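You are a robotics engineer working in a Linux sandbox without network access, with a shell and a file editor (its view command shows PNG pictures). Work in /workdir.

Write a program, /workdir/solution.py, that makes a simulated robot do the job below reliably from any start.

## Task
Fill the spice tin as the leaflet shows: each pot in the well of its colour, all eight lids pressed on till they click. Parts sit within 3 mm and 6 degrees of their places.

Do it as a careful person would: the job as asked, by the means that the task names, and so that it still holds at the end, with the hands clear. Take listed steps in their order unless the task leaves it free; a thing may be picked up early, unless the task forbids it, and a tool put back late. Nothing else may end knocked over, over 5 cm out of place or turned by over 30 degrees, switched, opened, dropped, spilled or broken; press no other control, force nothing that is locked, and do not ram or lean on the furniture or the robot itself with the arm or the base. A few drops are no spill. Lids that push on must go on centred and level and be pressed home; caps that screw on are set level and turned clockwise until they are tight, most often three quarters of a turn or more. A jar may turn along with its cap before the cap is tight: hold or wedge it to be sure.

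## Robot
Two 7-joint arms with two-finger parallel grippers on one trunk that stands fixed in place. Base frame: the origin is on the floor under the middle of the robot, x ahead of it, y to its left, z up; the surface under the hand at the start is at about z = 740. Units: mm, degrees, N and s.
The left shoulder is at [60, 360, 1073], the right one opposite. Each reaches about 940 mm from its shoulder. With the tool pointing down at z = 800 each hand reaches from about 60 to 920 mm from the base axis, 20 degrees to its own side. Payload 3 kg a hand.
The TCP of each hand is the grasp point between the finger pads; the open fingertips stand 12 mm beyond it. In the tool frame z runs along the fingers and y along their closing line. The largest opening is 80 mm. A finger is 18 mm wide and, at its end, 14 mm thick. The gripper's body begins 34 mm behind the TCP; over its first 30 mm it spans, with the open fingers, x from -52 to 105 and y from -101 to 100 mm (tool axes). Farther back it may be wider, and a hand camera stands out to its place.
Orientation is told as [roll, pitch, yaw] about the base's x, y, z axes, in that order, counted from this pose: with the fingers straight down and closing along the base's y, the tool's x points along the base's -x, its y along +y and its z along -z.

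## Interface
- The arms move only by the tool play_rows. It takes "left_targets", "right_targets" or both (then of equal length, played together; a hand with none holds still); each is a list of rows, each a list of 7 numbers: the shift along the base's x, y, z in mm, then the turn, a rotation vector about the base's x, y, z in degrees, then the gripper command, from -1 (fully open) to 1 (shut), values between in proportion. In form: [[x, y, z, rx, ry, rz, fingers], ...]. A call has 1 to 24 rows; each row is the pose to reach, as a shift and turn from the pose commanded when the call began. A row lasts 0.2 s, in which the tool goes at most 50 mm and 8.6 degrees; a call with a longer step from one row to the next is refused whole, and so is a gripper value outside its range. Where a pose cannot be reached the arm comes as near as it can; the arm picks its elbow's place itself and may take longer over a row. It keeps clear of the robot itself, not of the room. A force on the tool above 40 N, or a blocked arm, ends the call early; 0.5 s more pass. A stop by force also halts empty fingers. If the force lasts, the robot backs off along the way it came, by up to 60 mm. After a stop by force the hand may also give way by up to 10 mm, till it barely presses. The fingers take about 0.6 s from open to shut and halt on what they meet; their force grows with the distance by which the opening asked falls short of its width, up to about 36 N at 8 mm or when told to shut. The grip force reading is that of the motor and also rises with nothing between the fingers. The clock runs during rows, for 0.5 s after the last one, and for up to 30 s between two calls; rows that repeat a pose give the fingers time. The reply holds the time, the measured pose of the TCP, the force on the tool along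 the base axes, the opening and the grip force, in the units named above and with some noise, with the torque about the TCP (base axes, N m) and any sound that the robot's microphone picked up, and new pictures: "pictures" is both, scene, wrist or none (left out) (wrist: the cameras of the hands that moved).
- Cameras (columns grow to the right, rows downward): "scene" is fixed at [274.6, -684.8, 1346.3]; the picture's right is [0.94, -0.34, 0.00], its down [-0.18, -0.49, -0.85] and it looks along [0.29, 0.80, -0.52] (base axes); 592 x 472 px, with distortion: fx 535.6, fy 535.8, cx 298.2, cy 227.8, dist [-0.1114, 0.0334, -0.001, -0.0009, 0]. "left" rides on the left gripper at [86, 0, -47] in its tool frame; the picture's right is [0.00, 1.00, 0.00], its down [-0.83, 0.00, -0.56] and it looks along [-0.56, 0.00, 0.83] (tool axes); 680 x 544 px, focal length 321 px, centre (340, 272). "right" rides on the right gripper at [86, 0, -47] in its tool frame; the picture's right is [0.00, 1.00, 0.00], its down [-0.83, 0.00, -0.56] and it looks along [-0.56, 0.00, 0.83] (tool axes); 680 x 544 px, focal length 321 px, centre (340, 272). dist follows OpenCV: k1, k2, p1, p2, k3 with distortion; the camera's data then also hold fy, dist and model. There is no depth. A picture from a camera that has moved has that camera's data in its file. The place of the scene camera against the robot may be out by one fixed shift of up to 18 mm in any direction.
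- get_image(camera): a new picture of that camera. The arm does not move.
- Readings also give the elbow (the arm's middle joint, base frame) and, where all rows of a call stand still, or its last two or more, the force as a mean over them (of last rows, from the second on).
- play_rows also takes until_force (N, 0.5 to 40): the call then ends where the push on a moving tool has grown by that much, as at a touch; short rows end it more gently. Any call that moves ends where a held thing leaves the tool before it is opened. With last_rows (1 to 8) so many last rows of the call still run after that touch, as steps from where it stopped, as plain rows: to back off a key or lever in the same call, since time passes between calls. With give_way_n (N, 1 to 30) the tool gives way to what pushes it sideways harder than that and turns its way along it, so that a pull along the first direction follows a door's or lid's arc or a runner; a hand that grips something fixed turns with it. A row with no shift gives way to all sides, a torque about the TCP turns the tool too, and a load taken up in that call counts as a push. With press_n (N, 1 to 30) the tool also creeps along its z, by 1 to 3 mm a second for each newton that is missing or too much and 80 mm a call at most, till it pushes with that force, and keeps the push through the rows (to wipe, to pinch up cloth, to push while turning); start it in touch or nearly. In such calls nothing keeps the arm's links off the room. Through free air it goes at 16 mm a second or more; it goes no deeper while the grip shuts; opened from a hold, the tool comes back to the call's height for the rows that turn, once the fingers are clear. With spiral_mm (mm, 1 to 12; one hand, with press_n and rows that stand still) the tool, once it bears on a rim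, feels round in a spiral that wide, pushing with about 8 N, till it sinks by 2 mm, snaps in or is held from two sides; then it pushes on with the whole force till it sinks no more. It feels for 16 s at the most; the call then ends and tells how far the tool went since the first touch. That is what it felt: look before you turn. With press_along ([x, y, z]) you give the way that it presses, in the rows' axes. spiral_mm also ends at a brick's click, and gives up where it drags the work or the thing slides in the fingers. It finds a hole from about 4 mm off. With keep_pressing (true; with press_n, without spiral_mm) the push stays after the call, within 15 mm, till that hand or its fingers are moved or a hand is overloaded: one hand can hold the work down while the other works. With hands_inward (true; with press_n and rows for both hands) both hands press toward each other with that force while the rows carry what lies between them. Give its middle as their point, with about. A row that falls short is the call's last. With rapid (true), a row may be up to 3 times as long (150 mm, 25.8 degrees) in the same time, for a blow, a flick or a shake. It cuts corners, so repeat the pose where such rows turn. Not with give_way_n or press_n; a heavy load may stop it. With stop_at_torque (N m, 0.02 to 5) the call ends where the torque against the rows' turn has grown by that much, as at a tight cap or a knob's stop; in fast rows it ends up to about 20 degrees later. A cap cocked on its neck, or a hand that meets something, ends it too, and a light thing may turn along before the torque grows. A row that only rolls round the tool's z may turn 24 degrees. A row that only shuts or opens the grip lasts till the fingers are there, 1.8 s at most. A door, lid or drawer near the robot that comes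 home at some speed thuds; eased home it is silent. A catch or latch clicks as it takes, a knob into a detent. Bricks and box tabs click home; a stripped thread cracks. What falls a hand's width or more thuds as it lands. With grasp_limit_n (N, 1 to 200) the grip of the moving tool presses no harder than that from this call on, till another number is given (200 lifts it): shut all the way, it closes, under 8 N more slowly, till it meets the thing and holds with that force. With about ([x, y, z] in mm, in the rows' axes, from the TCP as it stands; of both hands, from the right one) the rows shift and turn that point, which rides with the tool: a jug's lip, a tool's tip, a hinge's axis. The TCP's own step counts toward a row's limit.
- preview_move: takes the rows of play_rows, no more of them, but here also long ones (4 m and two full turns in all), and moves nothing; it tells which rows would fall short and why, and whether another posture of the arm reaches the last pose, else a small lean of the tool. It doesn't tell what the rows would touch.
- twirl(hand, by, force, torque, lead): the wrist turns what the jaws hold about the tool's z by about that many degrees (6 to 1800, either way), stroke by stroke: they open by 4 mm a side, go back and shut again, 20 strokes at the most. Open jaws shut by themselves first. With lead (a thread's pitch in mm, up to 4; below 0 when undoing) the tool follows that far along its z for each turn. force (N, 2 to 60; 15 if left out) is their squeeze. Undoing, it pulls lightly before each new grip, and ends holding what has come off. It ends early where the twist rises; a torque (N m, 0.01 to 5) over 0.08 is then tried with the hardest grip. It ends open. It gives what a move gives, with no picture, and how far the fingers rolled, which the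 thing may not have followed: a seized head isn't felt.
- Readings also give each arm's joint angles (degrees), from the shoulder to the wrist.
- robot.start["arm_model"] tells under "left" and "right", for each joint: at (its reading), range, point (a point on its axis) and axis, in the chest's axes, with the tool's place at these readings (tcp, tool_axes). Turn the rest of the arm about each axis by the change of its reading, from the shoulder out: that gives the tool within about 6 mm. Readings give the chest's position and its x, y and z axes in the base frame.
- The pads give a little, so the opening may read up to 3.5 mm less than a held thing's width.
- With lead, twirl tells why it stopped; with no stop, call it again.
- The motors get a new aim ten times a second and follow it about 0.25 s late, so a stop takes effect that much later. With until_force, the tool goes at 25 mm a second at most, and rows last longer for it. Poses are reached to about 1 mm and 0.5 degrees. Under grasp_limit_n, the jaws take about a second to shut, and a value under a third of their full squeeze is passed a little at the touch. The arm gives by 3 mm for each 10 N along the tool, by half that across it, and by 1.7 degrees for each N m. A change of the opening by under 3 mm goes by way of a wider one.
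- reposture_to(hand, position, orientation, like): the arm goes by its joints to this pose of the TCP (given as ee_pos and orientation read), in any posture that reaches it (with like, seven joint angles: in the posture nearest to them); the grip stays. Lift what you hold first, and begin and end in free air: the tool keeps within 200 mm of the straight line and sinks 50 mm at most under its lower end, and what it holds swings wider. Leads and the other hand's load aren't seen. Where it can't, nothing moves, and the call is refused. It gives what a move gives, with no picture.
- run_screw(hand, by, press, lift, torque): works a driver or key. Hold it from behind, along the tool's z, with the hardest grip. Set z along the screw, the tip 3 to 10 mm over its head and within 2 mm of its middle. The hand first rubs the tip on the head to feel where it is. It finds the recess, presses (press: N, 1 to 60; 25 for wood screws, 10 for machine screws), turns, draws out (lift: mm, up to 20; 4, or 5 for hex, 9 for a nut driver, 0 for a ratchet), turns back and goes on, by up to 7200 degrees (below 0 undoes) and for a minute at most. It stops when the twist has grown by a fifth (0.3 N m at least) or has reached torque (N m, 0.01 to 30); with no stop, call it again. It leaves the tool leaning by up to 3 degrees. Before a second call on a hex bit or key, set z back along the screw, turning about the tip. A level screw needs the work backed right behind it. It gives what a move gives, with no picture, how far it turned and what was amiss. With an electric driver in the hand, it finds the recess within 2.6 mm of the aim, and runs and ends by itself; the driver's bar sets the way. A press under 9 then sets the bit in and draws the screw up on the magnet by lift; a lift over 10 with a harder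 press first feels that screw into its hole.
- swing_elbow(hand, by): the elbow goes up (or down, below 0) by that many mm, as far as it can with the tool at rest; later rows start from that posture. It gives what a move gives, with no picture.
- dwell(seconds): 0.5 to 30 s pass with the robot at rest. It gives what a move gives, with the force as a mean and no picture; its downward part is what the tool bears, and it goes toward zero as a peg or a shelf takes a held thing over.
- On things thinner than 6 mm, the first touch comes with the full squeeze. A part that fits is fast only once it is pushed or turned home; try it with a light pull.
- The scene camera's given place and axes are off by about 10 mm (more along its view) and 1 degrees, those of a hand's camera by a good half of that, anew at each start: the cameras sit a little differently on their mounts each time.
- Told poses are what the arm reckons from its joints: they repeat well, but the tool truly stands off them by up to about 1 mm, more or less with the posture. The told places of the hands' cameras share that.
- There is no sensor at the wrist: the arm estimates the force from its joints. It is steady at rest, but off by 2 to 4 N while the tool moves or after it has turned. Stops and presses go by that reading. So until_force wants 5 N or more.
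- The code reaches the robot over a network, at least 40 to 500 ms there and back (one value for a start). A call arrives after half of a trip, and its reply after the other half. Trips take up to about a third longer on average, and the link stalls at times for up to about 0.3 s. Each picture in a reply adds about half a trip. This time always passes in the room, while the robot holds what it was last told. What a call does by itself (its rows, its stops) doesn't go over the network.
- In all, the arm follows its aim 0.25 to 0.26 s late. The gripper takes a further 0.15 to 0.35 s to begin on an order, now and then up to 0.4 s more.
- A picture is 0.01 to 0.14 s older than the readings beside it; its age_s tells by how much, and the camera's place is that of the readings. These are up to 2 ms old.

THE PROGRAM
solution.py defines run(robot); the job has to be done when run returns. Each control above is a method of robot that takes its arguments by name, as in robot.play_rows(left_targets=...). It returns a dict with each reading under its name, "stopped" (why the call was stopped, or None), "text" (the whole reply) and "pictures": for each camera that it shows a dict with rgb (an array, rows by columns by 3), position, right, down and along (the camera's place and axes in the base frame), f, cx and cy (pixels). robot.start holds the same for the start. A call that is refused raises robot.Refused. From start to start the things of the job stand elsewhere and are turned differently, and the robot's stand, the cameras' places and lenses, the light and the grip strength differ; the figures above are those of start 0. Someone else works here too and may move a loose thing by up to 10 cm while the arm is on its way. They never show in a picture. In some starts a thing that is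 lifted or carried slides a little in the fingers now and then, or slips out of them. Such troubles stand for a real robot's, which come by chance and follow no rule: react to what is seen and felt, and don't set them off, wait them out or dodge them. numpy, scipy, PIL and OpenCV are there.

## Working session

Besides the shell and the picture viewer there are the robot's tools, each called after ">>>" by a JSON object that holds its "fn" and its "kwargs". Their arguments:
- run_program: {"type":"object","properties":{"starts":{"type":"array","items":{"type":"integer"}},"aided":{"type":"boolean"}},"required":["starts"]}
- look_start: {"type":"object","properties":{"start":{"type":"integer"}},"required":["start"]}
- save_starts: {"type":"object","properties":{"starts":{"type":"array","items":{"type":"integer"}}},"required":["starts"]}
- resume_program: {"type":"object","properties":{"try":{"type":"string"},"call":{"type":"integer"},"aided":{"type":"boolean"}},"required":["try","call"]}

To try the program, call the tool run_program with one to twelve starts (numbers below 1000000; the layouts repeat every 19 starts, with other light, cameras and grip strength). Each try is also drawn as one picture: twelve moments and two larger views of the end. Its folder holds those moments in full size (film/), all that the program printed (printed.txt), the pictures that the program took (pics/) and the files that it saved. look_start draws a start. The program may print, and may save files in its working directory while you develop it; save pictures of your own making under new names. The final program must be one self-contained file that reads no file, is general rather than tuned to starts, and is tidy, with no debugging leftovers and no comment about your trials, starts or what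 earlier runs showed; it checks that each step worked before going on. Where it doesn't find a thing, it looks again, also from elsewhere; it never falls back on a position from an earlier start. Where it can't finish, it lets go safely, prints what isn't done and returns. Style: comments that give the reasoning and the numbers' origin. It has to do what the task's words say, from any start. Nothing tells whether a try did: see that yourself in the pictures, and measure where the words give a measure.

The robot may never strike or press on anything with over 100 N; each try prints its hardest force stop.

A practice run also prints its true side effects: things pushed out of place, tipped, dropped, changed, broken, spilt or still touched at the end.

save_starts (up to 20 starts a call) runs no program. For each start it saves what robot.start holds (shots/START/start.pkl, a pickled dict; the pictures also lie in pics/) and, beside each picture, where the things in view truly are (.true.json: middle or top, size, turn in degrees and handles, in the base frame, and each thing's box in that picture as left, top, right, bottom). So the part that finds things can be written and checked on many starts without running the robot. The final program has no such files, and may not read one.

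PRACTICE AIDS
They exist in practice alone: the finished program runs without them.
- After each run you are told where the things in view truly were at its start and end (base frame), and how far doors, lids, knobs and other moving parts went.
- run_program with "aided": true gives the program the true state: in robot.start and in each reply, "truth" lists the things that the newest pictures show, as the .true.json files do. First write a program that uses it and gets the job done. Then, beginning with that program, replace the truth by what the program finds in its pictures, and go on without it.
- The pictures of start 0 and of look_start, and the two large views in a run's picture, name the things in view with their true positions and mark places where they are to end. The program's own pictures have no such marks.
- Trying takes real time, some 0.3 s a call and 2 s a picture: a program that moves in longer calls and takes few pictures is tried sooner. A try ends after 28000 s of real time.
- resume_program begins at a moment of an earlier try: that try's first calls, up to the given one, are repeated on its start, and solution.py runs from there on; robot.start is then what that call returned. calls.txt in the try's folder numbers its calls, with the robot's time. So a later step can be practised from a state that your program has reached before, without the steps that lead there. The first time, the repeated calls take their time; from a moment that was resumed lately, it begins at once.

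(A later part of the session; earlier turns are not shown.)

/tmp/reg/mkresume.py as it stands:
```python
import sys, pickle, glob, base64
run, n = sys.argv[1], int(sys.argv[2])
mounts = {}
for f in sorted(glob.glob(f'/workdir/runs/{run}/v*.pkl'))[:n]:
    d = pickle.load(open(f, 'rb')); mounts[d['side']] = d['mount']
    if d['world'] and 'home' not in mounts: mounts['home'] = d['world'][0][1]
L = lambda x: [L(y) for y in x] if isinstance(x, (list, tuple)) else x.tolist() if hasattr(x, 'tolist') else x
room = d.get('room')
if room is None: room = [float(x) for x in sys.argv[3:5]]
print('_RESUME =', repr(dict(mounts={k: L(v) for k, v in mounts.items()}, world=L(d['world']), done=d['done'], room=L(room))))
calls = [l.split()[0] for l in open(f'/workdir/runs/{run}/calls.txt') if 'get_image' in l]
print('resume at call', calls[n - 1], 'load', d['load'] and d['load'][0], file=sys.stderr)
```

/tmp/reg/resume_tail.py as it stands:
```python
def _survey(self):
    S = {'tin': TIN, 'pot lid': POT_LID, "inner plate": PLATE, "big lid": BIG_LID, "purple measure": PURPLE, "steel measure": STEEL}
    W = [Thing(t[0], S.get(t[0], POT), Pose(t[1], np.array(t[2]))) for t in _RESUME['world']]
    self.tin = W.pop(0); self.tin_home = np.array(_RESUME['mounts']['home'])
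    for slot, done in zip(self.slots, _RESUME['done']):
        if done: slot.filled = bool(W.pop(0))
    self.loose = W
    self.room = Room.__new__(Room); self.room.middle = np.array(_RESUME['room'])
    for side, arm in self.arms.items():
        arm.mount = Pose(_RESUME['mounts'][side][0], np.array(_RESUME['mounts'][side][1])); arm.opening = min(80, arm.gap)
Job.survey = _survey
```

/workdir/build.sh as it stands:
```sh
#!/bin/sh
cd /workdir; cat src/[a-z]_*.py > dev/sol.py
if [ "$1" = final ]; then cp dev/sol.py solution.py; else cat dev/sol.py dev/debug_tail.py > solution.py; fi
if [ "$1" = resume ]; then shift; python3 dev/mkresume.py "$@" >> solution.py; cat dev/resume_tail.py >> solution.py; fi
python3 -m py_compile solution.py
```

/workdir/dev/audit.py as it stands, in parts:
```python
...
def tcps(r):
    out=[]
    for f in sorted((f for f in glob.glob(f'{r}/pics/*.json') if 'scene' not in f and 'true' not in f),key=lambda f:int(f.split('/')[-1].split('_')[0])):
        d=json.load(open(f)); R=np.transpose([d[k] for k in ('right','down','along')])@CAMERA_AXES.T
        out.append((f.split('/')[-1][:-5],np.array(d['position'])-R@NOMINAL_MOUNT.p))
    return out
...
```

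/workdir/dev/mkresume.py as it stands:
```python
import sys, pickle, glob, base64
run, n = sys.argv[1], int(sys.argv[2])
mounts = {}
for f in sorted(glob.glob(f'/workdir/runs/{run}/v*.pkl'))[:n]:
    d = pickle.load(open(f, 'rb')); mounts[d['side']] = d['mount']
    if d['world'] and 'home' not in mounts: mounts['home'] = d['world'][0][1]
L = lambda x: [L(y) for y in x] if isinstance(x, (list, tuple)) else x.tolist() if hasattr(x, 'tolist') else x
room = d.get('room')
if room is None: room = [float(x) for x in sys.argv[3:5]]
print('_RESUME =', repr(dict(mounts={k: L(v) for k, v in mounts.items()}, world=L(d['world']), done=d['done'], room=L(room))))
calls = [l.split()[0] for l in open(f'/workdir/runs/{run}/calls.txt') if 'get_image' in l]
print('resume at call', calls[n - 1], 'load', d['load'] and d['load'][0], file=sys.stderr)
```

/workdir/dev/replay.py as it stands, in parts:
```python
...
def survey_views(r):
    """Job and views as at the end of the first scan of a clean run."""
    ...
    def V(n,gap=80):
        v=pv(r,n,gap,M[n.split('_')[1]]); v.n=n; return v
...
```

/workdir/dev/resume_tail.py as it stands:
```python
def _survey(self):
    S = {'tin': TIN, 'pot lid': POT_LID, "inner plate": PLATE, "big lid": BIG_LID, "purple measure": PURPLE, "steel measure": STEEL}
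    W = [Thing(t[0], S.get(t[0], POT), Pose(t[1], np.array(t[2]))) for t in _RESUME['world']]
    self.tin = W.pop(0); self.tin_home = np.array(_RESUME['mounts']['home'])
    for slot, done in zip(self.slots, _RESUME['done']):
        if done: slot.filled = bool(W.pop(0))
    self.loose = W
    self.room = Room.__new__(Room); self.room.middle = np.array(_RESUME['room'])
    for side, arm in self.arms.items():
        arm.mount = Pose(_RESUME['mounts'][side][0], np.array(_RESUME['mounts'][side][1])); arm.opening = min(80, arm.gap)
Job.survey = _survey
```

```bash
cd /workdir && ./build.sh final; for s in 228 227 222 226; do echo == $s; grep -E '!!|END' runs/041_start$s/log.txt | grep -v 'elbow' | cut -c1-260; done; grep -A22 -m1 'TAKE OUT' runs/041_start227/log.txt | cut -c1-170
```

```text
== 228
[71] !! NAMES [('turmeric', [40, -126, 238]), ('chilli', [92, -26, 208]), ('curry leaf', [-12, -47, 225]), ('cumin', [21, -24, 221]), ('dal', [32, -85, 234]), ('salt', [4, -7, 256]), ('mustard', [17, -10, 188])]
[71] !! FIND [] ()
[178] !! SETBACK in play it slipped out of the fingers
[178] !! RECOVER turmeric pot [632.9 232.2 886.8] y-16.3 t4.8 0.0 ['stopped in row 8 (left hand): the held thing left the tool; the commanded pose is now the measured one']
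[188] !! FIND ['turmeric pot'] (array([632.9, 232.2, 886.8]),)
[224] !! IDENT [46, 45, 47, 41] [577.7 248.4 752. ] y0.0 t0.0 0.84 [577.5 248.4 752. ] y-165.8 t0.0 err [-0.5 -0.6  0. ] tilt 0.0/0
[224] !! NAMES [('turmeric', [40, -125, 234])]
[405] !! NAMES [('salt', [8, -9, 255]), ('chilli', [88, -25, 189]), ('turmeric', [41, -119, 232]), ('cumin', [24, -26, 202]), ('curry leaf', [-7, -50, 204]), ('dal', [35, -85, 220]), ('mustard', [17, -9, 179])]
[405] !! TAKE OUT cumin
[435] !! TAKE OUT mustard
[536] !! NAMES [('salt', [8, -9, 254]), ('chilli', [88, -25, 187]), ('turmeric', [40, -119, 231]), ('mustard', [16, -10, 185]), ('curry leaf', [-7, -48, 202]), ('dal', [37, -83, 218]), ('cumin', [21, -26, 195])]
[544] END ["salt pot's lid", "chilli pot's lid", "turmeric pot's lid", "mustard pot's lid", "curry leaf pot's lid", "dal pot's lid", "cumin pot's lid", 'inner plate', 'purple measure', 'steel measure', 'big lid'] cpu 58 pics 93
== 227
[101] !! NAMES [('turmeric', [32, -111, 242]), ('curry leaf', [-17, -42, 222]), ('chilli', [84, -17, 195]), ('cumin', [15, -19, 208]), ('dal', [27, -77, 236]), ('salt', [2, 0, 255]), ('mustard', [11, -1, 198])]
[101] !! FIND [] ()
[404] !! NAMES [('salt', [1, -1, 261]), ('chilli', [82, -12, 195]), ('turmeric', [32, -105, 238]), ('cumin', [15, -16, 211]), ('curry leaf', [-14, -38, 213]), ('dal', [27, -69, 229]), ('mustard', [11, 0, 184])]
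[404] !! TAKE OUT cumin
[421] !! SETBACK in pick the fingers missed it
[421] !! RECOVER mustard pot [843.6 108.4 808.4] y-154.6 t19.8 0.0 []
[434] !! FIND ['cumin pot'] (array([843.6, 108.4, 808.4]),)
[486] !! IDENT [81, 71, 74, 80] [846.2 107.7 756. ] y-0.1 t0.8 0.68 [846.7 107.1 755.2] y-0.0 t0.5 err [-0.3 -0.7 -0.8] tilt 0.5/0
[486] !! NAMES [('cumin', [16, -16, 208])]
[486] !! TAKE OUT mustard
[519] !! TAKE OUT cumin
[620] !! NAMES [('salt', [2, 0, 263]), ('chilli', [80, -13, 198]), ('turmeric', [32, -103, 240]), ('mustard', [10, 0, 196]), ('curry leaf', [-15, -37, 213]), ('dal', [29, -72, 230]), ('cumin', [15, -14, 203])]
[628] END ["salt pot's lid", "chilli pot's lid", "turmeric pot's lid", "mustard pot's lid", "curry leaf pot's lid", "dal pot's lid", "cumin pot's lid", 'inner plate', 'purple measure', 'steel measure', 'big lid'] cpu 105 pics 99
== 222
[94] !! NAMES [('turmeric', [29, -113, 241]), ('chilli', [76, -18, 199]), ('curry leaf', [-20, -44, 218]), ('dal', [23, -79, 241]), ('salt', [-3, -2, 256]), ('mustard', [6, -3, 198]), ('cumin', [12, -22, 212])]
[94] !! FIND [] ()
[346] !! SETBACK in play it slipped out of the fingers
[346] !! RECOVER dal pot [560.7 237.1 887.1] y-14.8 t5.0 0.0 ['stopped in row 9 (left hand): the held thing left the tool; the commanded pose is now the measured one']
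[359] !! FIND ['dal pot'] (array([560.7, 237.1, 887.1]),)
[407] !! IDENT [58, 61, 60, 59] [520.4 267.8 740. ] y0.0 t0.0 0.79 [521.2 267.1 740. ] y-0.0 t0.0 err [0.2 0.1 0. ] tilt 0.0/0
[407] !! NAMES [('dal', [24, -80, 239])]
[508] !! NAMES [('salt', [-1, -2, 263]), ('chilli', [74, -15, 196]), ('turmeric', [29, -106, 238]), ('cumin', [12, -18, 212]), ('curry leaf', [-20, -41, 213]), ('dal', [22, -75, 231]), ('mustard', [4, -3, 190])]
[508] !! TAKE OUT cumin
[544] !! TAKE OUT mustard
[600] !! SETBACK in play it slipped out of the fingers
[600] !! RECOVER mustard pot [658.2 -21.3 890.2] y-12.9 t11.9 0.0 ['stopped in row 12 (left hand): the held thing left the tool; the commanded pose is now the measured one']
[612] !! FIND ['mustard pot'] (array([658.2, -21.3, 890.2]),)
[713] !! IDENT [93, 95, 92, 94] [696.8 -75.4 776.2] y163.9 t87.4 0.61 [660.2 -65.  776.5] y-16.2 t90.1 err [-0.5 -0.3 -0.5] tilt 90.1/90
[713] !! NAMES [('mustard', [0, 1, 166])]
[713] !! STAND UP mustard [660.2 -65.  776.5] y-16.2 t90.1
[782] !! FIND ['mustard pot'] (array([ 440., -275.,  744.]),)
[845] !! IDENT [105, 103, 104, 106] [ 435.1 -275.1  740. ] y-0.0 t0.0 0.78 [ 435.9 -275.8  740. ] y-0.0 t0.0 err [-0.1  0.2  0. ] tilt 0.0/0
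[845] !! NAMES [('mustard', [5, -3, 196])]
[992] !! NAMES [('salt', [-1, -2, 263]), ('chilli', [74, -16, 197]), ('turmeric', [29, -106, 239]), ('mustard', [4, -4, 198]), ('curry leaf', [-19, -41, 214]), ('dal', [22, -73, 232]), ('cumin', [11, -18, 207])]
[1002] END ["salt pot's lid", "chilli pot's lid", "turmeric pot's lid", "mustard pot's lid", "curry leaf pot's lid", "dal pot's lid", "cumin pot's lid", 'inner plate', 'purple measure', 'steel measure', 'big lid'] cpu 171 pics 121
== 226
[79] !! NAMES [('chilli', [81, -17, 202]), ('turmeric', [30, -113, 240]), ('curry leaf', [-18, -43, 221]), ('dal', [24, -80, 241]), ('mustard', [9, -3, 192]), ('cumin', [14, -21, 218]), ('salt', [0, -3, 254])]
[79] !! FIND [] ()
[361] !! NAMES [('salt', [0, -2, 262]), ('chilli', [76, -15, 193]), ('turmeric', [33, -105, 227]), ('cumin', [13, -18, 203]), ('curry leaf', [-16, -41, 215]), ('dal', [24, -74, 240]), ('mustard', [8, -2, 195])]
[361] !! TAKE OUT cumin
[392] !! TAKE OUT mustard
[504] !! NAMES [('salt', [0, -3, 262]), ('chilli', [74, -15, 193]), ('turmeric', [33, -107, 227]), ('mustard', [8, -2, 186]), ('curry leaf', [-17, -39, 215]), ('dal', [24, -76, 241]), ('cumin', [14, -19, 212])]
[509] END ["salt pot's lid", "chilli pot's lid", "turmeric pot's lid", "mustard pot's lid", "curry leaf pot's lid", "dal pot's lid", "cumin pot's lid", 'inner plate', 'purple measure', 'steel measure', 'big lid'] cpu 49 pics 77
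[404] !! TAKE OUT cumin
[413]   recheck [65] None 0.60 [846.1 109.5 755.8] y-90.4 t0.0 err [ 0.1 -0.5 -0.2] tilt 0.0/0
[416]   recheck [66] None 0.61 [845.8 109.3 755.8] y-90.4 t0.0 err [-0.2 -0.7 -0.2] tilt 0.0/0
[416]   recheck [66, 65] None 0.66 [845.9 109.4 755.8] y-90.4 t0.0 err [-0.1 -0.6 -0.2] tilt 0.0/0
[421] !! SETBACK in pick the fingers missed it
[421] !! RECOVER mustard pot [843.6 108.4 808.4] y-154.6 t19.8 0.0 []
[434]   tin [67, 68] True 0.75 [790.5  76.4 751.7] y-90.6 t0.0 err [-0.5 -0.6 -0.3] tilt 0.0/0 dyaw -0.6
[434] !! FIND ['cumin pot'] (array([843.6, 108.4, 808.4]),)
[461] STOCK 71 79 {}
[486] !! IDENT [81, 71, 74, 80] [846.2 107.7 756. ] y-0.1 t0.8 0.68 [846.7 107.1 755.2] y-0.0 t0.5 err [-0.3 -0.7 -0.8] tilt 0.5/0
[486] !! NAMES [('cumin', [16, -16, 208])]
[486]   new [('cumin', '[846.7 107.1 755.2] y-0.0 t0.5')] missing []
[486] !! TAKE OUT mustard
[496]   recheck [82] None 0.50 [734.5  45.1 755.8] y-90.4 t0.0 err [-0.5 -0.9 -0.2] tilt 0.0/0
[499]   recheck [83] None 0.48 [734.2  45.4 755.8] y-90.4 t0.0 err [-0.8 -0.6 -0.2] tilt 0.0/0
[499]   recheck [83, 82] None 0.58 [734.3  45.3 755.8] y-90.4 t0.0 err [-0.7 -0.7 -0.2] tilt 0.0/0
[503]   picked [  0.4  -0.  -42.8] [-0.2  0. ] 48.5 [31 55 -8 74  9 50 49]
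[508]   load 84 0.53 0.63 0.63 [  2.2   0.2 -43.4] axis [-0.6 -0.4] gap 48.5 err [-0.4 -0.9 -0.6] tilt 0.9/1
[517]   lowered [440. -75. 740.] y-170.4 t0.0 hand left [438.9 -74.2 782.8] y-50.5 t0.4 [ 42  32   5 120  -6  27   2] [231.0, 190.1, 1293.9]
[519] !! TAKE OUT cumin
[526]   recheck [85] None 0.61 [846.8 107.3 755.3] y-0.0 t0.4 err [-0.1 -0.6 -0.7] tilt 0.4/0
[528]   recheck [86] None 0.63 [847.  107.4 755.3] y-0.0 t0.1 err [ 0.  -0.6 -0.7] tilt 0.1/0
[528]   recheck [86, 85] None 0.68 [846.8 107.3 755.4] y-0.0 t0.2 err [-0.2 -0.6 -0.6] tilt 0.2/0
```

```bash
cd /workdir && ./build.sh final && cp solution.py dev/final_v5.py; grep -nE 'truth|pickle|open\(|DEV|log\(' solution.py | grep -v 'np.log'; awk 'length>120' solution.py | wc -l; grep -niE '#.*(start [0-9]|trial|earlier|run )' solution.py; wc -l solution.py
```

```text
0
1949 solution.py
```

>>> {"fn": "run_program", "kwargs": {"starts": [247,233,234,235,236,237,238,239,240,241,242,243]}}

```text
start 247: the program ran to its end; ended at 1027 s after 556 calls; force stops 0; side effects: none; picture: runs/042_start247/film.png
truly, at the start (base frame, mm): round spice tin middle [735.0, 180.0, 790.0], turned -90.0 degrees; salt pot middle [591.0, 503.0, 771.0], turned 25.0 degrees; chilli pot middle [477.0, 57.0, 759.0], turned 161.0 degrees; turmeric pot middle [585.0, 259.0, 771.0], turned 87.0 degrees; mustard pot middle [661.0, 331.0, 771.0], turned 131.0 degrees; curry leaf pot middle [559.0, -243.0, 771.0], turned -158.0 degrees; dal pot middle [556.0, 601.0, 771.0], turned -78.0 degrees; cumin pot middle [643.0, 15.0, 771.0], turned -90.0 degrees; small steel measure middle [782.0, 332.0, 757.0], turned 0.0 degrees; purple measure middle [779.0, 28.0, 759.0], turned 0.0 degrees; notched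 inner plate middle [793.0, 586.0, 762.0], turned 37.0 degrees; pot lid middle [474.0, 356.0, 752.0], turned 172.0 degrees; pot lid middle [494.0, 269.0, 752.0], turned 3.0 degrees; pot lid middle [578.0, 373.0, 764.0], turned 99.0 degrees; pot lid middle [479.0, -34.0, 752.0], turned -112.0 degrees; pot lid middle [588.0, -154.0, 764.0], turned 3.0 degrees
truly, at the end (base frame, mm): round spice tin middle [735.0, 180.0, 790.0], turned -90.0 degrees; small steel measure middle [693.0, 179.0, 822.0], turned -90.0 degrees; purple measure middle [777.0, 180.0, 824.0], turned -90.0 degrees; notched inner plate middle [735.0, 179.0, 824.0], turned -90.0 degrees; big round lid middle [735.0, 180.0, 842.0], turned 178.0 degrees
dal pot: it slipped out of the fingers
dal pot: it is not where it was
The tin is filled and shut.

start 233: the program ran to its end; ended at 995 s after 473 calls; force stops 0; side effects: none; picture: runs/042_start233/film.png
truly, at the start (base frame, mm): round spice tin middle [685.0, 80.0, 790.0], turned -90.0 degrees; salt pot middle [506.0, 548.0, 759.0], turned 23.0 degrees; chilli pot middle [611.0, -65.0, 771.0], turned 5.0 degrees; turmeric pot middle [437.0, 170.0, 759.0], turned 179.0 degrees; mustard pot middle [445.0, 97.0, 759.0], turned -89.0 degrees; curry leaf pot middle [435.0, -316.0, 759.0], turned 83.0 degrees; dal pot middle [471.0, 452.0, 767.0], turned -134.0 degrees; cumin pot middle [433.0, -219.0, 759.0], turned -124.0 degrees; small steel measure middle [581.0, 342.0, 757.0], turned -173.0 degrees; purple measure middle [729.0, -72.0, 759.0], turned 0.0 degrees; notched inner plate middle [787.0, 461.0, 762.0], turned 133.0 degrees; pot lid middle [595.0, 247.0, 764.0], turned -90.0 degrees; pot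 lid middle [517.0, 158.0, 764.0], turned -90.0 degrees; pot lid middle [517.0, 80.0, 764.0], turned -90.0 degrees; pot lid middle [438.0, 282.0, 752.0], turned 83.0 degrees; pot lid middle [465.0, -15.0, 759.0], turned -51.0 degrees
truly, at the end (base frame, mm): round spice tin middle [685.0, 80.0, 790.0], turned -90.0 degrees; small steel measure middle [643.0, 79.0, 822.0], turned -91.0 degrees; purple measure middle [727.0, 81.0, 824.0], turned -90.0 degrees; notched inner plate middle [686.0, 79.0, 824.0], turned -90.0 degrees; big round lid middle [685.0, 80.0, 842.0], turned -68.0 degrees
The tin is filled and shut.

start 234: the program ran to its end; ended at 1094 s after 507 calls; force stops 0; side effects: none; picture: runs/042_start234/film.png
truly, at the start (base frame, mm): round spice tin middle [735.0, 180.0, 790.0], turned -90.0 degrees; salt pot middle [644.0, 330.0, 771.0], turned -53.0 degrees; chilli pot middle [596.0, -104.0, 771.0], turned 20.0 degrees; turmeric pot middle [484.0, 546.0, 759.0], turned 138.0 degrees; mustard pot middle [556.0, 422.0, 771.0], turned 90.0 degrees; curry leaf pot middle [510.0, -128.0, 765.0], turned 166.0 degrees; dal pot middle [571.0, 633.0, 765.0], turned 77.0 degrees; cumin pot middle [484.0, 125.0, 759.0], turned 92.0 degrees; small steel measure middle [771.0, 361.0, 757.0], turned -4.0 degrees; purple measure middle [685.0, 12.0, 759.0], turned -174.0 degrees; notched inner plate middle [751.0, 518.0, 762.0], turned 97.0 degrees; pot lid middle [468.0, 364.0, 752.0], turned -72.0 degrees; pot lid middle [567.0, 258.0, 764.0], turned -90.0 degrees; pot lid middle [482.0, 248.0, 752.0], turned 43.0 degrees; pot lid middle [820.0, 34.0, 764.0], turned 88.0 degrees; pot lid middle [479.0, 13.0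, 752.0], turned -81.0 degrees
truly, at the end (base frame, mm): round spice tin middle [735.0, 180.0, 790.0], turned -90.0 degrees; small steel measure middle [693.0, 179.0, 822.0], turned -90.0 degrees; purple measure middle [778.0, 181.0, 824.0], turned -89.0 degrees; notched inner plate middle [735.0, 180.0, 824.0], turned -90.0 degrees; big round lid middle [735.0, 180.0, 842.0], turned 175.0 degrees
salt pot: it is not where it was
The tin is filled and shut.

start 235: the program ran to its end; ended at 1059 s after 466 calls; force stops 0; side effects: none; picture: runs/042_start235/film.png
truly, at the start (base frame, mm): round spice tin middle [685.0, 180.0, 790.0], turned -90.0 degrees; salt pot middle [425.0, 322.0, 759.0], turned 125.0 degrees; chilli pot middle [520.0, 0.0, 771.0], turned -148.0 degrees; turmeric pot middle [427.0, 534.0, 759.0], turned -98.0 degrees; mustard pot middle [518.0, 522.0, 771.0], turned 6.0 degrees; curry leaf pot middle [624.0, 20.0, 771.0], turned -151.0 degrees; dal pot middle [504.0, 376.0, 771.0], turned 112.0 degrees; cumin pot middle [424.0, 114.0, 759.0], turned -124.0 degrees; small steel measure middle [763.0, 406.0, 757.0], turned -131.0 degrees; purple measure middle [729.0, 28.0, 759.0], turned 0.0 degrees; notched inner plate middle [726.0, 583.0, 762.0], turned 12.0 degrees; pot lid middle [425.0, 452.0, 752.0], turned -164.0 degrees; pot lid middle [422.0, -67.0, 752.0], turned 28.0 degrees; pot lid middle [444.0, 209.0, 752.0], turned 148.0 degrees; pot lid middle [536.0, -140.0, 764.0], turned 142.0 degrees; pot lid middle [433.0, 25.0, 752.0], turned -76.0 degrees
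truly, at the end (base frame, mm): round spice tin middle [685.0, 180.0, 790.0], turned -90.0 degrees; small steel measure middle [642.0, 180.0, 822.0], turned -90.0 degrees; purple measure middle [727.0, 182.0, 824.0], turned -90.0 degrees; notched inner plate middle [685.0, 180.0, 824.0], turned -90.0 degrees; big round lid middle [685.0, 180.0, 842.0], turned -68.0 degrees
The tin is filled and shut.

start 236: the program ran to its end; ended at 1218 s after 714 calls; force stops 0; side effects: pressed on wally- with the arm or base; picture: runs/042_start236/film.png
truly, at the start (base frame, mm): round spice tin middle [722.0, -27.0, 790.0], turned -1.0 degrees; salt pot middle [482.0, 219.0, 759.0], turned 80.0 degrees; chilli pot middle [468.0, -223.0, 759.0], turned -129.0 degrees; turmeric pot middle [604.0, 167.0, 771.0], turned 2.0 degrees; mustard pot middle [572.0, 465.0, 759.0], turned -92.0 degrees; curry leaf pot middle [599.0, -190.0, 771.0], turned -61.0 degrees; dal pot middle [709.0, 147.0, 771.0], turned -98.0 degrees; cumin pot middle [587.0, -505.0, 759.0], turned -12.0 degrees; small steel measure middle [799.0, 194.0, 757.0], turned -48.0 degrees; purple measure middle [758.0, -179.0, 759.0], turned -168.0 degrees; notched inner plate middle [744.0, 408.0, 762.0], turned 150.0 degrees; pot lid middle [478.0, 311.0, 752.0], turned 168.0 degrees; pot lid middle [475.0, -30.0, 752.0], turned -2.0 degrees; pot lid middle [559.0, 48.0, 764.0], turned -172.0 degrees; pot lid middle [562.0, -35.0, 764.0], turned 121.0 degrees; pot lid middle [481.0, -129.0, 752.0], turned 146.0 degrees
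truly, at the end (base frame, mm): round spice tin middle [722.0, -27.0, 790.0], turned -1.0 degrees; small steel measure middle [722.0, -70.0, 822.0], turned -2.0 degrees; purple measure middle [722.0, 15.0, 824.0], turned -1.0 degrees; notched inner plate middle [723.0, -28.0, 824.0], turned -1.0 degrees; big round lid middle [769.0, -332.0, 775.0], turned -90.0 degrees
pped in row 6 (left hand): the arm was blocked (forearm on something outside); the commanded pose is now the measured one)
chilli pot's lid: the left arm was stopped (stopped in row 5 (left hand): the arm was blocked; the commanded pose is now the measured one)
chilli pot's lid: the left arm was stopped (stopped in row 6 (left hand): the arm was blocked; the commanded pose is now the measured one)
chilli pot's lid: the left arm was stopped (stopped in row 6 (left hand): the arm was blocked; the commanded pose is now the measured one)
chilli pot's lid: the left arm was stopped (stopped in row 5 (left hand): the arm was blocked; the commanded pose is now the measured one)
chilli pot's lid: the left arm was stopped (stopped in row 6 (left hand): the arm was blocked; the commanded pose is now the measured one)
big lid: the left arm was stopped (stopped in row 5 (left hand): the arm was blocked; the commanded pose is now the measured one)
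big lid: the left arm was stopped (stopped in row 6 (left hand): the arm was blocked; the commanded pose is now the measured one)
big lid: the left arm was stopped (stopped in row 6 (left hand): the arm was blocked (forearm on something outside); the commanded pose is now the measured one)
big lid: the left arm was stopped (stopped in row 5 (left hand): the arm was blocked; the commanded pose is now the measured one)
big lid: the left arm was stopped (stopped in row 3 (left hand): the arm was blocked (forearm on something outside); the commanded pose is now the measured one)
big lid: the left arm was stopped (stopped in row 3 (left hand): the arm was blocked; the commanded pose is now the measured one)
big lid: the left arm was stopped (stopped in row 6 (left hand): the arm was blocked; the commanded pose is now the measured one)
big lid: the left arm was stopped (stopped in row 3 (left hand): the arm was blocked; the commanded pose is now the measured one)
big lid: the left arm was stopped (stopped in row 3 (left hand): the arm was blocked; the commanded pose is now the measured one)
big lid: the left arm was stopped (stopped in row 6 (left hand): the arm was blocked; the commanded pose is now the measured one)
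big lid: the left arm was stopped (stopped in row 5 (left hand): the arm was blocked; the commanded pose is now the measured one)
big lid: the left arm was stopped (stopped in row 3 (left hand): the arm was blocked; the commanded pose is now the measured one)
Stopped: the big lid could not be put in.
Not done: big lid

start 237: the program ran to its end; ended at 878 s after 496 calls; force stops 0; side effects: none; picture: runs/042_start237/film.png
truly, at the start (base frame, mm): round spice tin middle [735.0, 130.0, 790.0], turned -90.0 degrees; salt pot middle [643.0, 599.0, 759.0], turned -45.0 degrees; chilli pot middle [489.0, -149.0, 759.0], turned 110.0 degrees; turmeric pot middle [677.0, 414.0, 771.0], turned -117.0 degrees; mustard pot middle [490.0, 218.0, 759.0], turned 166.0 degrees; curry leaf pot middle [608.0, -127.0, 771.0], turned 134.0 degrees; dal pot middle [546.0, 536.0, 771.0], turned 83.0 degrees; cumin pot middle [483.0, -19.0, 759.0], turned -4.0 degrees; small steel measure middle [782.0, 282.0, 757.0], turned 0.0 degrees; purple measure middle [779.0, -22.0, 759.0], turned 0.0 degrees; notched inner plate middle [848.0, 478.0, 762.0], turned 74.0 degrees; pot lid middle [674.0, 296.0, 764.0], turned -26.0 degrees; pot lid middle [659.0, 494.0, 764.0], turned -164.0 degrees; pot lid middle [569.0, 215.0, 764.0], turned -19.0 degrees; pot lid middle [472.0, 357.0, 752.0], turned 136.0 degrees; pot lid middle [523.0, 68.0, 761.0], turned -126.0 degrees
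truly, at the end (base frame, mm): round spice tin middle [735.0, 130.0, 790.0], turned -90.0 degrees; small steel measure middle [694.0, 129.0, 822.0], turned -90.0 degrees; purple measure middle [776.0, 131.0, 824.0], turned -91.0 degrees; notched inner plate middle [735.0, 130.0, 824.0], turned -90.0 degrees; big round lid middle [735.0, 130.0, 842.0], turned -68.0 degrees
The tin is filled and shut.

start 238: the program ran to its end; ended at 1244 s after 583 calls; force stops 0; side effects: none; picture: runs/042_start238/film.png
truly, at the start (base frame, mm): round spice tin middle [785.0, 230.0, 790.0], turned -90.0 degrees; salt pot middle [645.0, 516.0, 771.0], turned -135.0 degrees; chilli pot middle [548.0, -36.0, 759.0], turned -166.0 degrees; turmeric pot middle [527.0, 416.0, 759.0], turned -76.0 degrees; mustard pot middle [524.0, 257.0, 759.0], turned 56.0 degrees; curry leaf pot middle [740.0, -247.0, 759.0], turned 71.0 degrees; dal pot middle [574.0, 709.0, 759.0], turned 177.0 degrees; cumin pot middle [668.0, -98.0, 771.0], turned -159.0 degrees; small steel measure middle [915.0, 276.0, 757.0], turned 87.0 degrees; purple measure middle [829.0, 78.0, 759.0], turned 0.0 degrees; notched inner plate middle [805.0, 625.0, 762.0], turned -5.0 degrees; pot lid middle [540.0, 525.0, 752.0], turned -25.0 degrees; pot lid middle [614.0, 368.0, 764.0], turned -143.0 degrees; pot lid middle [628.0, 213.0, 764.0], turned 158.0 degrees; pot lid middle [541.0, 40.0, 752.0], turned 89.0 degrees; pot lid middle [536.0, 151.0, 752.0], turned 95.0 degrees
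truly, at the end (base frame, mm): round spice tin middle [784.0, 231.0, 790.0], turned -89.0 degrees; big round lid middle [784.0, 231.0, 842.0], turned -58.0 degrees
salt pot: it is not where it was
The tin is filled and shut.

start 239: the program ran to its end; ended at 1148 s after 611 calls; force stops 0; side effects: none; picture: runs/042_start239/film.png
truly, at the start (base frame, mm): round spice tin middle [785.0, 130.0, 790.0], turned -90.0 degrees; salt pot middle [564.0, 595.0, 759.0], turned -15.0 degrees; chilli pot middle [621.0, -55.0, 771.0], turned 166.0 degrees; turmeric pot middle [656.0, 316.0, 771.0], turned 84.0 degrees; mustard pot middle [736.0, 305.0, 771.0], turned 96.0 degrees; curry leaf pot middle [662.0, -244.0, 771.0], turned -12.0 degrees; dal pot middle [540.0, 251.0, 759.0], turned -112.0 degrees; cumin pot middle [542.0, -159.0, 759.0], turned -169.0 degrees; small steel measure middle [541.0, 466.0, 752.0], turned 161.0 degrees; purple measure middle [829.0, -22.0, 759.0], turned 0.0 degrees; notched inner plate middle [747.0, 475.0, 762.0], turned -164.0 degrees; pot lid middle [556.0, 373.0, 758.0], turned 34.0 degrees; pot lid middle [538.0, -2.0, 752.0], turned 22.0 degrees; pot lid middle [605.0, 99.0, 764.0], turned 1.0 degrees; pot lid middle [643.0, -139.0, 764.0], turned -78.0 degrees; pot lid middle [523.0, 86.0, 752.0], turned 143.0 degrees
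truly, at the end (base frame, mm): round spice tin middle [785.0, 132.0, 790.0], turned -89.0 degrees; big round lid middle [785.0, 132.0, 842.0], turned -64.0 degrees
curry leaf pot: it slipped out of the fingers
inner plate: it slipped out of the fingers
The tin is filled and shut.

start 240: the program ran to its end; ended at 961 s after 464 calls; force stops 0; side effects: none; picture: runs/042_start240/film.png
truly, at the start (base frame, mm): round spice tin middle [688.0, 14.0, 790.0], turned 5.0 degrees; salt pot middle [571.0, 503.0, 759.0], turned -125.0 degrees; chilli pot middle [432.0, -163.0, 759.0], turned -27.0 degrees; turmeric pot middle [418.0, 29.0, 759.0], turned 88.0 degrees; mustard pot middle [443.0, 347.0, 759.0], turned -28.0 degrees; curry leaf pot middle [569.0, -202.0, 771.0], turned -10.0 degrees; dal pot middle [563.0, 398.0, 771.0], turned 19.0 degrees; cumin pot middle [508.0, -285.0, 771.0], turned 65.0 degrees; small steel measure middle [740.0, 240.0, 757.0], turned 18.0 degrees; purple measure middle [431.0, -268.0, 747.0], turned 95.0 degrees; notched inner plate middle [743.0, 408.0, 762.0], turned 160.0 degrees; pot lid middle [434.0, 462.0, 752.0], turned -22.0 degrees; pot lid middle [638.0, 194.0, 764.0], turned 5.0 degrees; pot lid middle [556.0, 268.0, 764.0], turned 160.0 degrees; pot lid middle [517.0, -85.0, 764.0], turned 166.0 degrees; pot lid middle [424.0, -64.0, 752.0], turned 149.0 degrees
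truly, at the end (base frame, mm): round spice tin middle [688.0, 14.0, 790.0], turned 4.0 degrees; small steel measure middle [693.0, -28.0, 822.0], turned 4.0 degrees; purple measure middle [683.0, 56.0, 824.0], turned 4.0 degrees; notched inner plate middle [689.0, 14.0, 824.0], turned 5.0 degrees; big round lid middle [688.0, 14.0, 842.0], turned -70.0 degrees
The tin is filled and shut.

start 241: the program ran to its end; ended at 921 s after 474 calls; force stops 0; side effects: none; picture: runs/042_start241/film.png
truly, at the start (base frame, mm): round spice tin middle [785.0, 80.0, 790.0], turned -90.0 degrees; salt pot middle [530.0, 406.0, 759.0], turned -5.0 degrees; chilli pot middle [658.0, -231.0, 771.0], turned -154.0 degrees; turmeric pot middle [617.0, 236.0, 771.0], turned -90.0 degrees; mustard pot middle [889.0, 306.0, 771.0], turned 103.0 degrees; curry leaf pot middle [532.0, -132.0, 759.0], turned 26.0 degrees; dal pot middle [522.0, 268.0, 759.0], turned 134.0 degrees; cumin pot middle [731.0, -79.0, 771.0], turned 60.0 degrees; small steel measure middle [784.0, 275.0, 757.0], turned 25.0 degrees; purple measure middle [834.0, -79.0, 759.0], turned 170.0 degrees; notched inner plate middle [706.0, 487.0, 762.0], turned 31.0 degrees; pot lid middle [527.0, 476.0, 752.0], turned -180.0 degrees; pot lid middle [530.0, 112.0, 752.0], turned -104.0 degrees; pot lid middle [633.0, 143.0, 764.0], turned -48.0 degrees; pot lid middle [594.0, -51.0, 764.0], turned 169.0 degrees; pot lid middle [535.0, -365.0, 752.0], turned -46.0 degrees
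truly, at the end (base frame, mm): round spice tin middle [783.0, 80.0, 790.0], turned -90.0 degrees; small steel measure middle [742.0, 79.0, 822.0], turned -91.0 degrees; purple measure middle [827.0, 81.0, 824.0], turned -91.0 degrees; notched inner plate middle [785.0, 80.0, 824.0], turned -91.0 degrees; big round lid middle [783.0, 80.0, 842.0], turned -65.0 degrees
The tin is filled and shut.

start 242: the program ran to its end; ended at 938 s after 493 calls; force stops 0; side effects: none; picture: runs/042_start242/film.png
truly, at the start (base frame, mm): round spice tin middle [685.0, 180.0, 790.0], turned -90.0 degrees; salt pot middle [539.0, 651.0, 759.0], turned 38.0 degrees; chilli pot middle [537.0, 32.0, 771.0], turned -149.0 degrees; turmeric pot middle [438.0, 493.0, 759.0], turned -137.0 degrees; mustard pot middle [612.0, 331.0, 771.0], turned -71.0 degrees; curry leaf pot middle [544.0, -295.0, 759.0], turned 25.0 degrees; dal pot middle [426.0, 378.0, 759.0], turned -96.0 degrees; cumin pot middle [422.0, 111.0, 759.0], turned -3.0 degrees; small steel measure middle [741.0, 352.0, 757.0], turned -3.0 degrees; purple measure middle [694.0, 31.0, 759.0], turned 14.0 degrees; notched inner plate middle [714.0, 533.0, 762.0], turned -3.0 degrees; pot lid middle [424.0, 582.0, 752.0], turned -45.0 degrees; pot lid middle [459.0, 268.0, 758.0], turned -72.0 degrees; pot lid middle [508.0, 151.0, 764.0], turned 114.0 degrees; pot lid middle [505.0, 359.0, 764.0], turned -41.0 degrees; pot lid middle [419.0, 15.0, 752.0], turned -70.0 degrees
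truly, at the end (base frame, mm): round spice tin middle [685.0, 180.0, 790.0], turned -90.0 degrees; small steel measure middle [643.0, 178.0, 822.0], turned -90.0 degrees; purple measure middle [728.0, 182.0, 824.0], turned -90.0 degrees; notched inner plate middle [685.0, 179.0, 824.0], turned -90.0 degrees; big round lid middle [685.0, 180.0, 842.0], turned 111.0 degrees
The tin is filled and shut.

start 243: the program ran to its end; ended at 1195 s after 580 calls; force stops 0; side effects: none; picture: runs/042_start243/film.png
truly, at the start (base frame, mm): round spice tin middle [667.0, 102.0, 790.0], turned 1.0 degrees; salt pot middle [514.0, 107.0, 771.0], turned -178.0 degrees; chilli pot middle [436.0, 23.0, 759.0], turned -98.0 degrees; turmeric pot middle [446.0, 424.0, 759.0], turned 117.0 degrees; mustard pot middle [593.0, 343.0, 771.0], turned 30.0 degrees; curry leaf pot middle [454.0, -238.0, 759.0], turned 98.0 degrees; dal pot middle [426.0, 252.0, 759.0], turned -46.0 degrees; cumin pot middle [534.0, -82.0, 771.0], turned 113.0 degrees; small steel measure middle [732.0, 232.0, 757.0], turned 0.0 degrees; purple measure middle [729.0, -72.0, 759.0], turned 0.0 degrees; notched inner plate middle [777.0, 450.0, 762.0], turned 176.0 degrees; pot lid middle [571.0, 556.0, 752.0], turned 7.0 degrees; pot lid middle [518.0, -1.0, 764.0], turned 171.0 degrees; pot lid middle [436.0, 114.0, 752.0], turned -136.0 degrees; pot lid middle [527.0, -231.0, 764.0], turned -4.0 degrees; pot lid middle [535.0, -158.0, 764.0], turned 174.0 degrees
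truly, at the end (base frame, mm): round spice tin middle [667.0, 102.0, 790.0], turned 1.0 degrees; small steel measure middle [670.0, 60.0, 822.0], turned 1.0 degrees; purple measure middle [666.0, 144.0, 824.0], turned 1.0 degrees; notched inner plate middle [668.0, 102.0, 824.0], turned 1.0 degrees; big round lid middle [667.0, 102.0, 842.0], turned -65.0 degrees
turmeric pot: it slipped out of the fingers
steel measure: it slipped out of the fingers
The tin is filled and shut.
```

```bash
cd /workdir; cut -c1-110 runs/042_start236/printed.txt | head -14; cd dev; python3 audit.py 042; python3 - <<'E'
from replay import *
from audit import tcps
r='042_start236'; j,views=survey_views(r); print('room',j.room.middle,'wall',j.room.wall)
print([(n,*np.int32(q).tolist(),int(j.V(n).hand.yaw)) for n,q in tcps('/workdir/runs/'+r) if 170<int(n.split('_')[0])<330 or int(n.split('_')[0])>560])
E
cd ..; sed -n '/^SIDES/,/^class Grasps/p' src/d_plan.py | sed -n '1,12p'; sed -n '/^def wrist_turn/,/^class Grasps/p;/^def costs/,/^def grasp_costs/p' src/d_plan.py; grep -n "PARKED" src/*.py
```

```text
chilli pot: it is not where it was
curry leaf pot: the left arm was stopped (stopped in row 6 (left hand): the arm was blocked; the commanded pos
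curry leaf pot: the left arm was stopped (stopped in row 5 (left hand): the arm was blocked; the commanded pos
chilli pot's lid: it slipped out of the fingers
chilli pot's lid: the left arm was stopped (stopped in row 12 (left hand): the arm was blocked; the commanded 
chilli pot's lid: the left arm was stopped (stopped in row 6 (left hand): the arm was blocked (forearm on some
chilli pot's lid: the left arm was stopped (stopped in row 5 (left hand): the arm was blocked; the commanded p
chilli pot's lid: the left arm was stopped (stopped in row 6 (left hand): the arm was blocked; the commanded p
chilli pot's lid: the left arm was stopped (stopped in row 6 (left hand): the arm was blocked; the commanded p
chilli pot's lid: the left arm was stopped (stopped in row 5 (left hand): the arm was blocked; the commanded p
chilli pot's lid: the left arm was stopped (stopped in row 6 (left hand): the arm was blocked; the commanded p
big lid: the left arm was stopped (stopped in row 5 (left hand): the arm was blocked; the commanded pose is no
big lid: the left arm was stopped (stopped in row 6 (left hand): the arm was blocked; the commanded pose is no
big lid: the left arm was stopped (stopped in row 6 (left hand): the arm was blocked (forearm on something out
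042 233 7 ok
042 234 7 {'salt': '?'}
042 235 7 ok
042 236 7 {'chilli': '?'}
042 237 7 ok
042 238 7 {'salt': '?', 'curry leaf': '?'}
042 239 7 ok
042 240 7 ok
042 241 7 ok
042 242 7 {'curry leaf': '?'}
042 243 7 ok
042 247 7 {'dal': '?'}
room [706.5 -20. ] wall 580.0
[('175_right', 755, 26, 887, 63), ('177_right', 755, 27, 824, 63), ('184_right', 754, 26, 875, 63), ('189_right', 588, -504, 867, -16), ('191_right', 587, -506, 809, -16), ('197_right', 752, -83, 888, 115), ('199_right', 752, -82, 825, 115), ('205_right', 753, -81, 875, 114), ('211_left', 573, 465, 869, 0), ('213_left', 574, 464, 810, 0), ('219_left', 692, 27, 889, -60), ('221_left', 692, 27, 825, -60), ('227_left', 691, 26, 877, -61), ('231_left', 710, 145, 881, -51), ('233_left', 710, 145, 822, -52), ('238_left', 690, -82, 889, 55), ('240_left', 689, -82, 894, 55), ('243_left', 689, -82, 830, 54), ('249_left', 689, -82, 880, 54), ('257_left', 697, -12, 943, -65), ('259_left', 697, -13, 943, 4), ('267_left', 697, -13, 943, -65), ('271_left', 697, -12, 943, 4), ('278_right', 598, -191, 878, 16), ('280_right', 599, -190, 821, 16), ('289_right', 657, -27, 887, 179), ('291_right', 657, -27, 822, 178), ('297_right', 657, -26, 873, 179), ('303_right', 696, -41, 941, -7), ('305_right', 695, -40, 942, 61), ('310_left', 478, 309, 856, -8), ('313_left', 479, 310, 798, -8), ('321_left', 696, -13, 943, -65), ('323_left', 697, -12, 943, 4), ('325_left', 697, -12, 943, 4), ('327_right', 340, -370, 1080, 0), ('329_left', 602, -185, 991, 0), ('561_right', 686, -85, 889, 54), ('564_right', 643, -418, 865, -3), ('567_right', 643, -418, 807, -3), ('572_right', 658, -25, 875, 18), ('574_right', 658, -25, 835, 18), ('581_right', 658, -25, 886, 18), ('587_left', 696, -12, 943, -65), ('589_left', 697, -12, 943, 4), ('593_left', 745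, 407, 861, 62), ('596_left', 745, 406, 802, 62), ('602_left', 722, -29, 892, -89), ('604_left', 723, -27, 857, -89), ('612_left', 697, -13, 943, -65), ('614_left', 697, -12, 942, 4), ('622_right', 791, -173, 859, 152), ('624_right', 790, -173, 801, 152), ('629_right', 480, 24, 890, 50), ('637_right', 479, 72, 853, 90), ('639_right', 480, 73, 792, 89), ('645_right', 735, 14, 899, -1), ('647_right', 735, 13, 862, -1), ('655_right', 695, -41, 941, -7), ('657_right', 696, -39, 941, 61), ('664_left', 799, 194, 859, -47), ('666_left', 799, 194, 801, -47), ('671_left', 722, -69, 895, 0), ('673_left', 722, -70, 859, 0), ('682_left', 697, -12, 943, -65), ('684_left', 697, -13, 942, 4), ('692_left', 698, -12, 942, -65), ('695_left', 697, -12, 942, 4), ('703_left', 696, -11, 942, -65), ('706_left', 698, -12, 943, 4), ('715_left', 697, -13, 943, -65), ('717_left', 697, -12, 942, 4), ('731_left', 697, -13, 942, -65), ('734_left', 698, -12, 941, 4), ('748_left', 697, -12, 941, -65), ('751_left', 698, -13, 942, 4), ('760_left', 696, -12, 942, -64), ('762_left', 698, -12, 943, 4)]
SIDES = {"left": 1, "right": -1}
PARKED = {side: np.array([340.0, sign * 370, 1080]) for side, sign in SIDES.items()}
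FLANGE = 207.0          # from the TCP up the hand's axis to the level of the wrist
HANDS_APART = 290.0     # nearer to the parked hand than this, the robot holds the other one back
ROOMY = 12.0            # a clearance beyond which more is no better


def hull_points(corners, spacing):
    """Points on the bottom and the sides of a piece given by its lower and upper rectangle."""
    def between(a, b, step=spacing):
        return np.linspace(a, b, int(np.ceil(np.linalg.norm(b - a, axis=-1).max() / step)) + 1)

def wrist_turn(side, yaw, p):
    """The last joint's angle (range -209 to 119) at which the hand has this yaw at this place."""
    return wrap(SIDES[side] * (yaw - heading((p - SHOULDERS[side]).T)) + 45) - 45


def wrist_of(side, flange, axis):
    """The wrist's place, its hinge (pointing left) and the forearm's direction, with the elbow up.

    From the arm model: the wrist is 88 beside the hand's axis, upper arm and forearm span 327
    and 393, and the forearm's own axis runs 12 degrees steeper than its span.
    """
    forearm = SHOULDERS[side] - flange
    left = np.cross(forearm, Z)
    for _ in range(3):
        hinge = unit(np.cross(forearm, axis))
        hinge *= np.sign(dot(hinge, left))[:, None]
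        wrist = flange + 88 * np.cross(axis, hinge)
        stretch = np.linalg.norm(SHOULDERS[side] - wrist, axis=1, keepdims=True)
        back = (SHOULDERS[side] - wrist) / stretch
        bend = np.arccos(np.clip((stretch ** 2 + 393 ** 2 - 327 ** 2) / (2 * 393 * stretch), -1, 1)) + np.radians(12)
        forearm = back * np.cos(bend) + unit(Z - back * back[:, 2:]) * np.sin(bend)
    return wrist, hinge, forearm


def strain(side, R, p, things=()):
    """The cost of many hand poses for one arm: infinite where it cannot take them."""
    axis = R[:, :, 2]
    flange = p + FLANGE * axis
    wrist, hinge, forearm = wrist_of(side, flange, axis)
    stretch = np.linalg.norm(wrist - SHOULDERS[side], axis=1)
    bend = heading((dot(forearm, axis), dot(np.cross(forearm, axis), hinge)))       # its range ends at -33
    possible = (stretch < 715) & (apart(wrist.T, SHOULDERS[side]) > 235) & (bend > -25) & (axis[:, 2] > 0.2)
    possible &= apart(flange.T, PARKED[side] * (1, -1, 1)) > HANDS_APART
    # The last joint's angle: as paths reckon it, from the hand's yaw, and as it is.
    twist = wrist_turn(side, heading((R[:, 0, 0] + R[:, 1, 1], R[:, 1, 0] - R[:, 0, 1])), p)
    possible &= abs(twist + 45) < 170
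    twist += wrap(SIDES[side] * heading((dot(hinge, R[:, :, 1]), dot(hinge, R[:, :, 0]))) - twist)
    possible &= abs(twist + 45) < 150
    # The wrist's housing is a drum, 55 in radius at the most, that stands out by 110 toward the robot's middle.
    for out, radius in ((0, 62), (55, 62), (110, 50)):
        underside = wrist - SIDES[side] * out * hinge - radius * Z
        possible &= underside[:, 2] > BOARD + 20
        for thing in things:
            possible &= distance_to(thing, underside, girth=radius * (not thing.fallen)) > 0
    # A steep lean has to bend away from the forearm; sideways or back, it flips the wrist over.
    steep = np.maximum(np.degrees(np.arccos(axis[:, 2].clip(-1, 1))) - 35, 0) / 10
    awkward = 8 * (1 - dot(hinge, unit(np.cross(forearm, Z))) ** 2) + (np.maximum(30 - bend, 0) / 10) ** 2
    # Close to a limit, there is no room left to correct the aim.
    marginal = (np.maximum(stretch - 690, 0) / 14) ** 2 + (np.maximum(abs(twist + 45) - 142, 0) / 2) ** 2
    return np.where(possible, marginal + (twist / 150) ** 2 + steep * awkward, np.inf)


class Grasps:
def costs(R, p, gaps, things, room):
    """For each arm, the cost of many hand poses: strain, nearness to anything, and past trouble."""
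    by_side = {side: strain(side, R, p, things) for side in SIDES}
    usable = np.isfinite(np.minimum(*by_side.values()))
    nearness = np.full(len(p), np.inf)
    if usable.any():
        free = clearance(R[usable], p[usable], gaps[usable], things, room)
        nearness[usable] = np.where(free > 0.8, 8 / np.maximum(free, 0.8), np.inf)
    for snag in room.snags:             # so that a retry goes about it otherwise; this trace is that of 25 degrees
        nearness += 3 * ((apart(p.T, snag.p) < 15) & ((R * snag.R).sum((1, 2)) > 2.8))
    return {side: value + nearness for side, value in by_side.items()}


def grasp_costs(thing, things, room, grasps=None):
src/d_plan.py:7:PARKED = {side: np.array([340.0, sign * 370, 1080]) for side, sign in SIDES.items()}
src/d_plan.py:98:    possible &= apart(flange.T, PARKED[side] * (1, -1, 1)) > HANDS_APART
src/e_arm.py:129:        if np.linalg.norm(self.pose.p - PARKED[self.side]) > 10:
src/e_arm.py:130:            self.travel(Pose(PARKED[self.side]))
src/e_arm.py:133:                self.call("reposture_to", hand=self.side, position=PARKED[self.side].tolist(),
src/f_job.py:366:            if free > 15 and min(apart(pose.p, PARKED[s] * (1, -1, 1)) for s in sides) > HANDS_APART + 10:
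```

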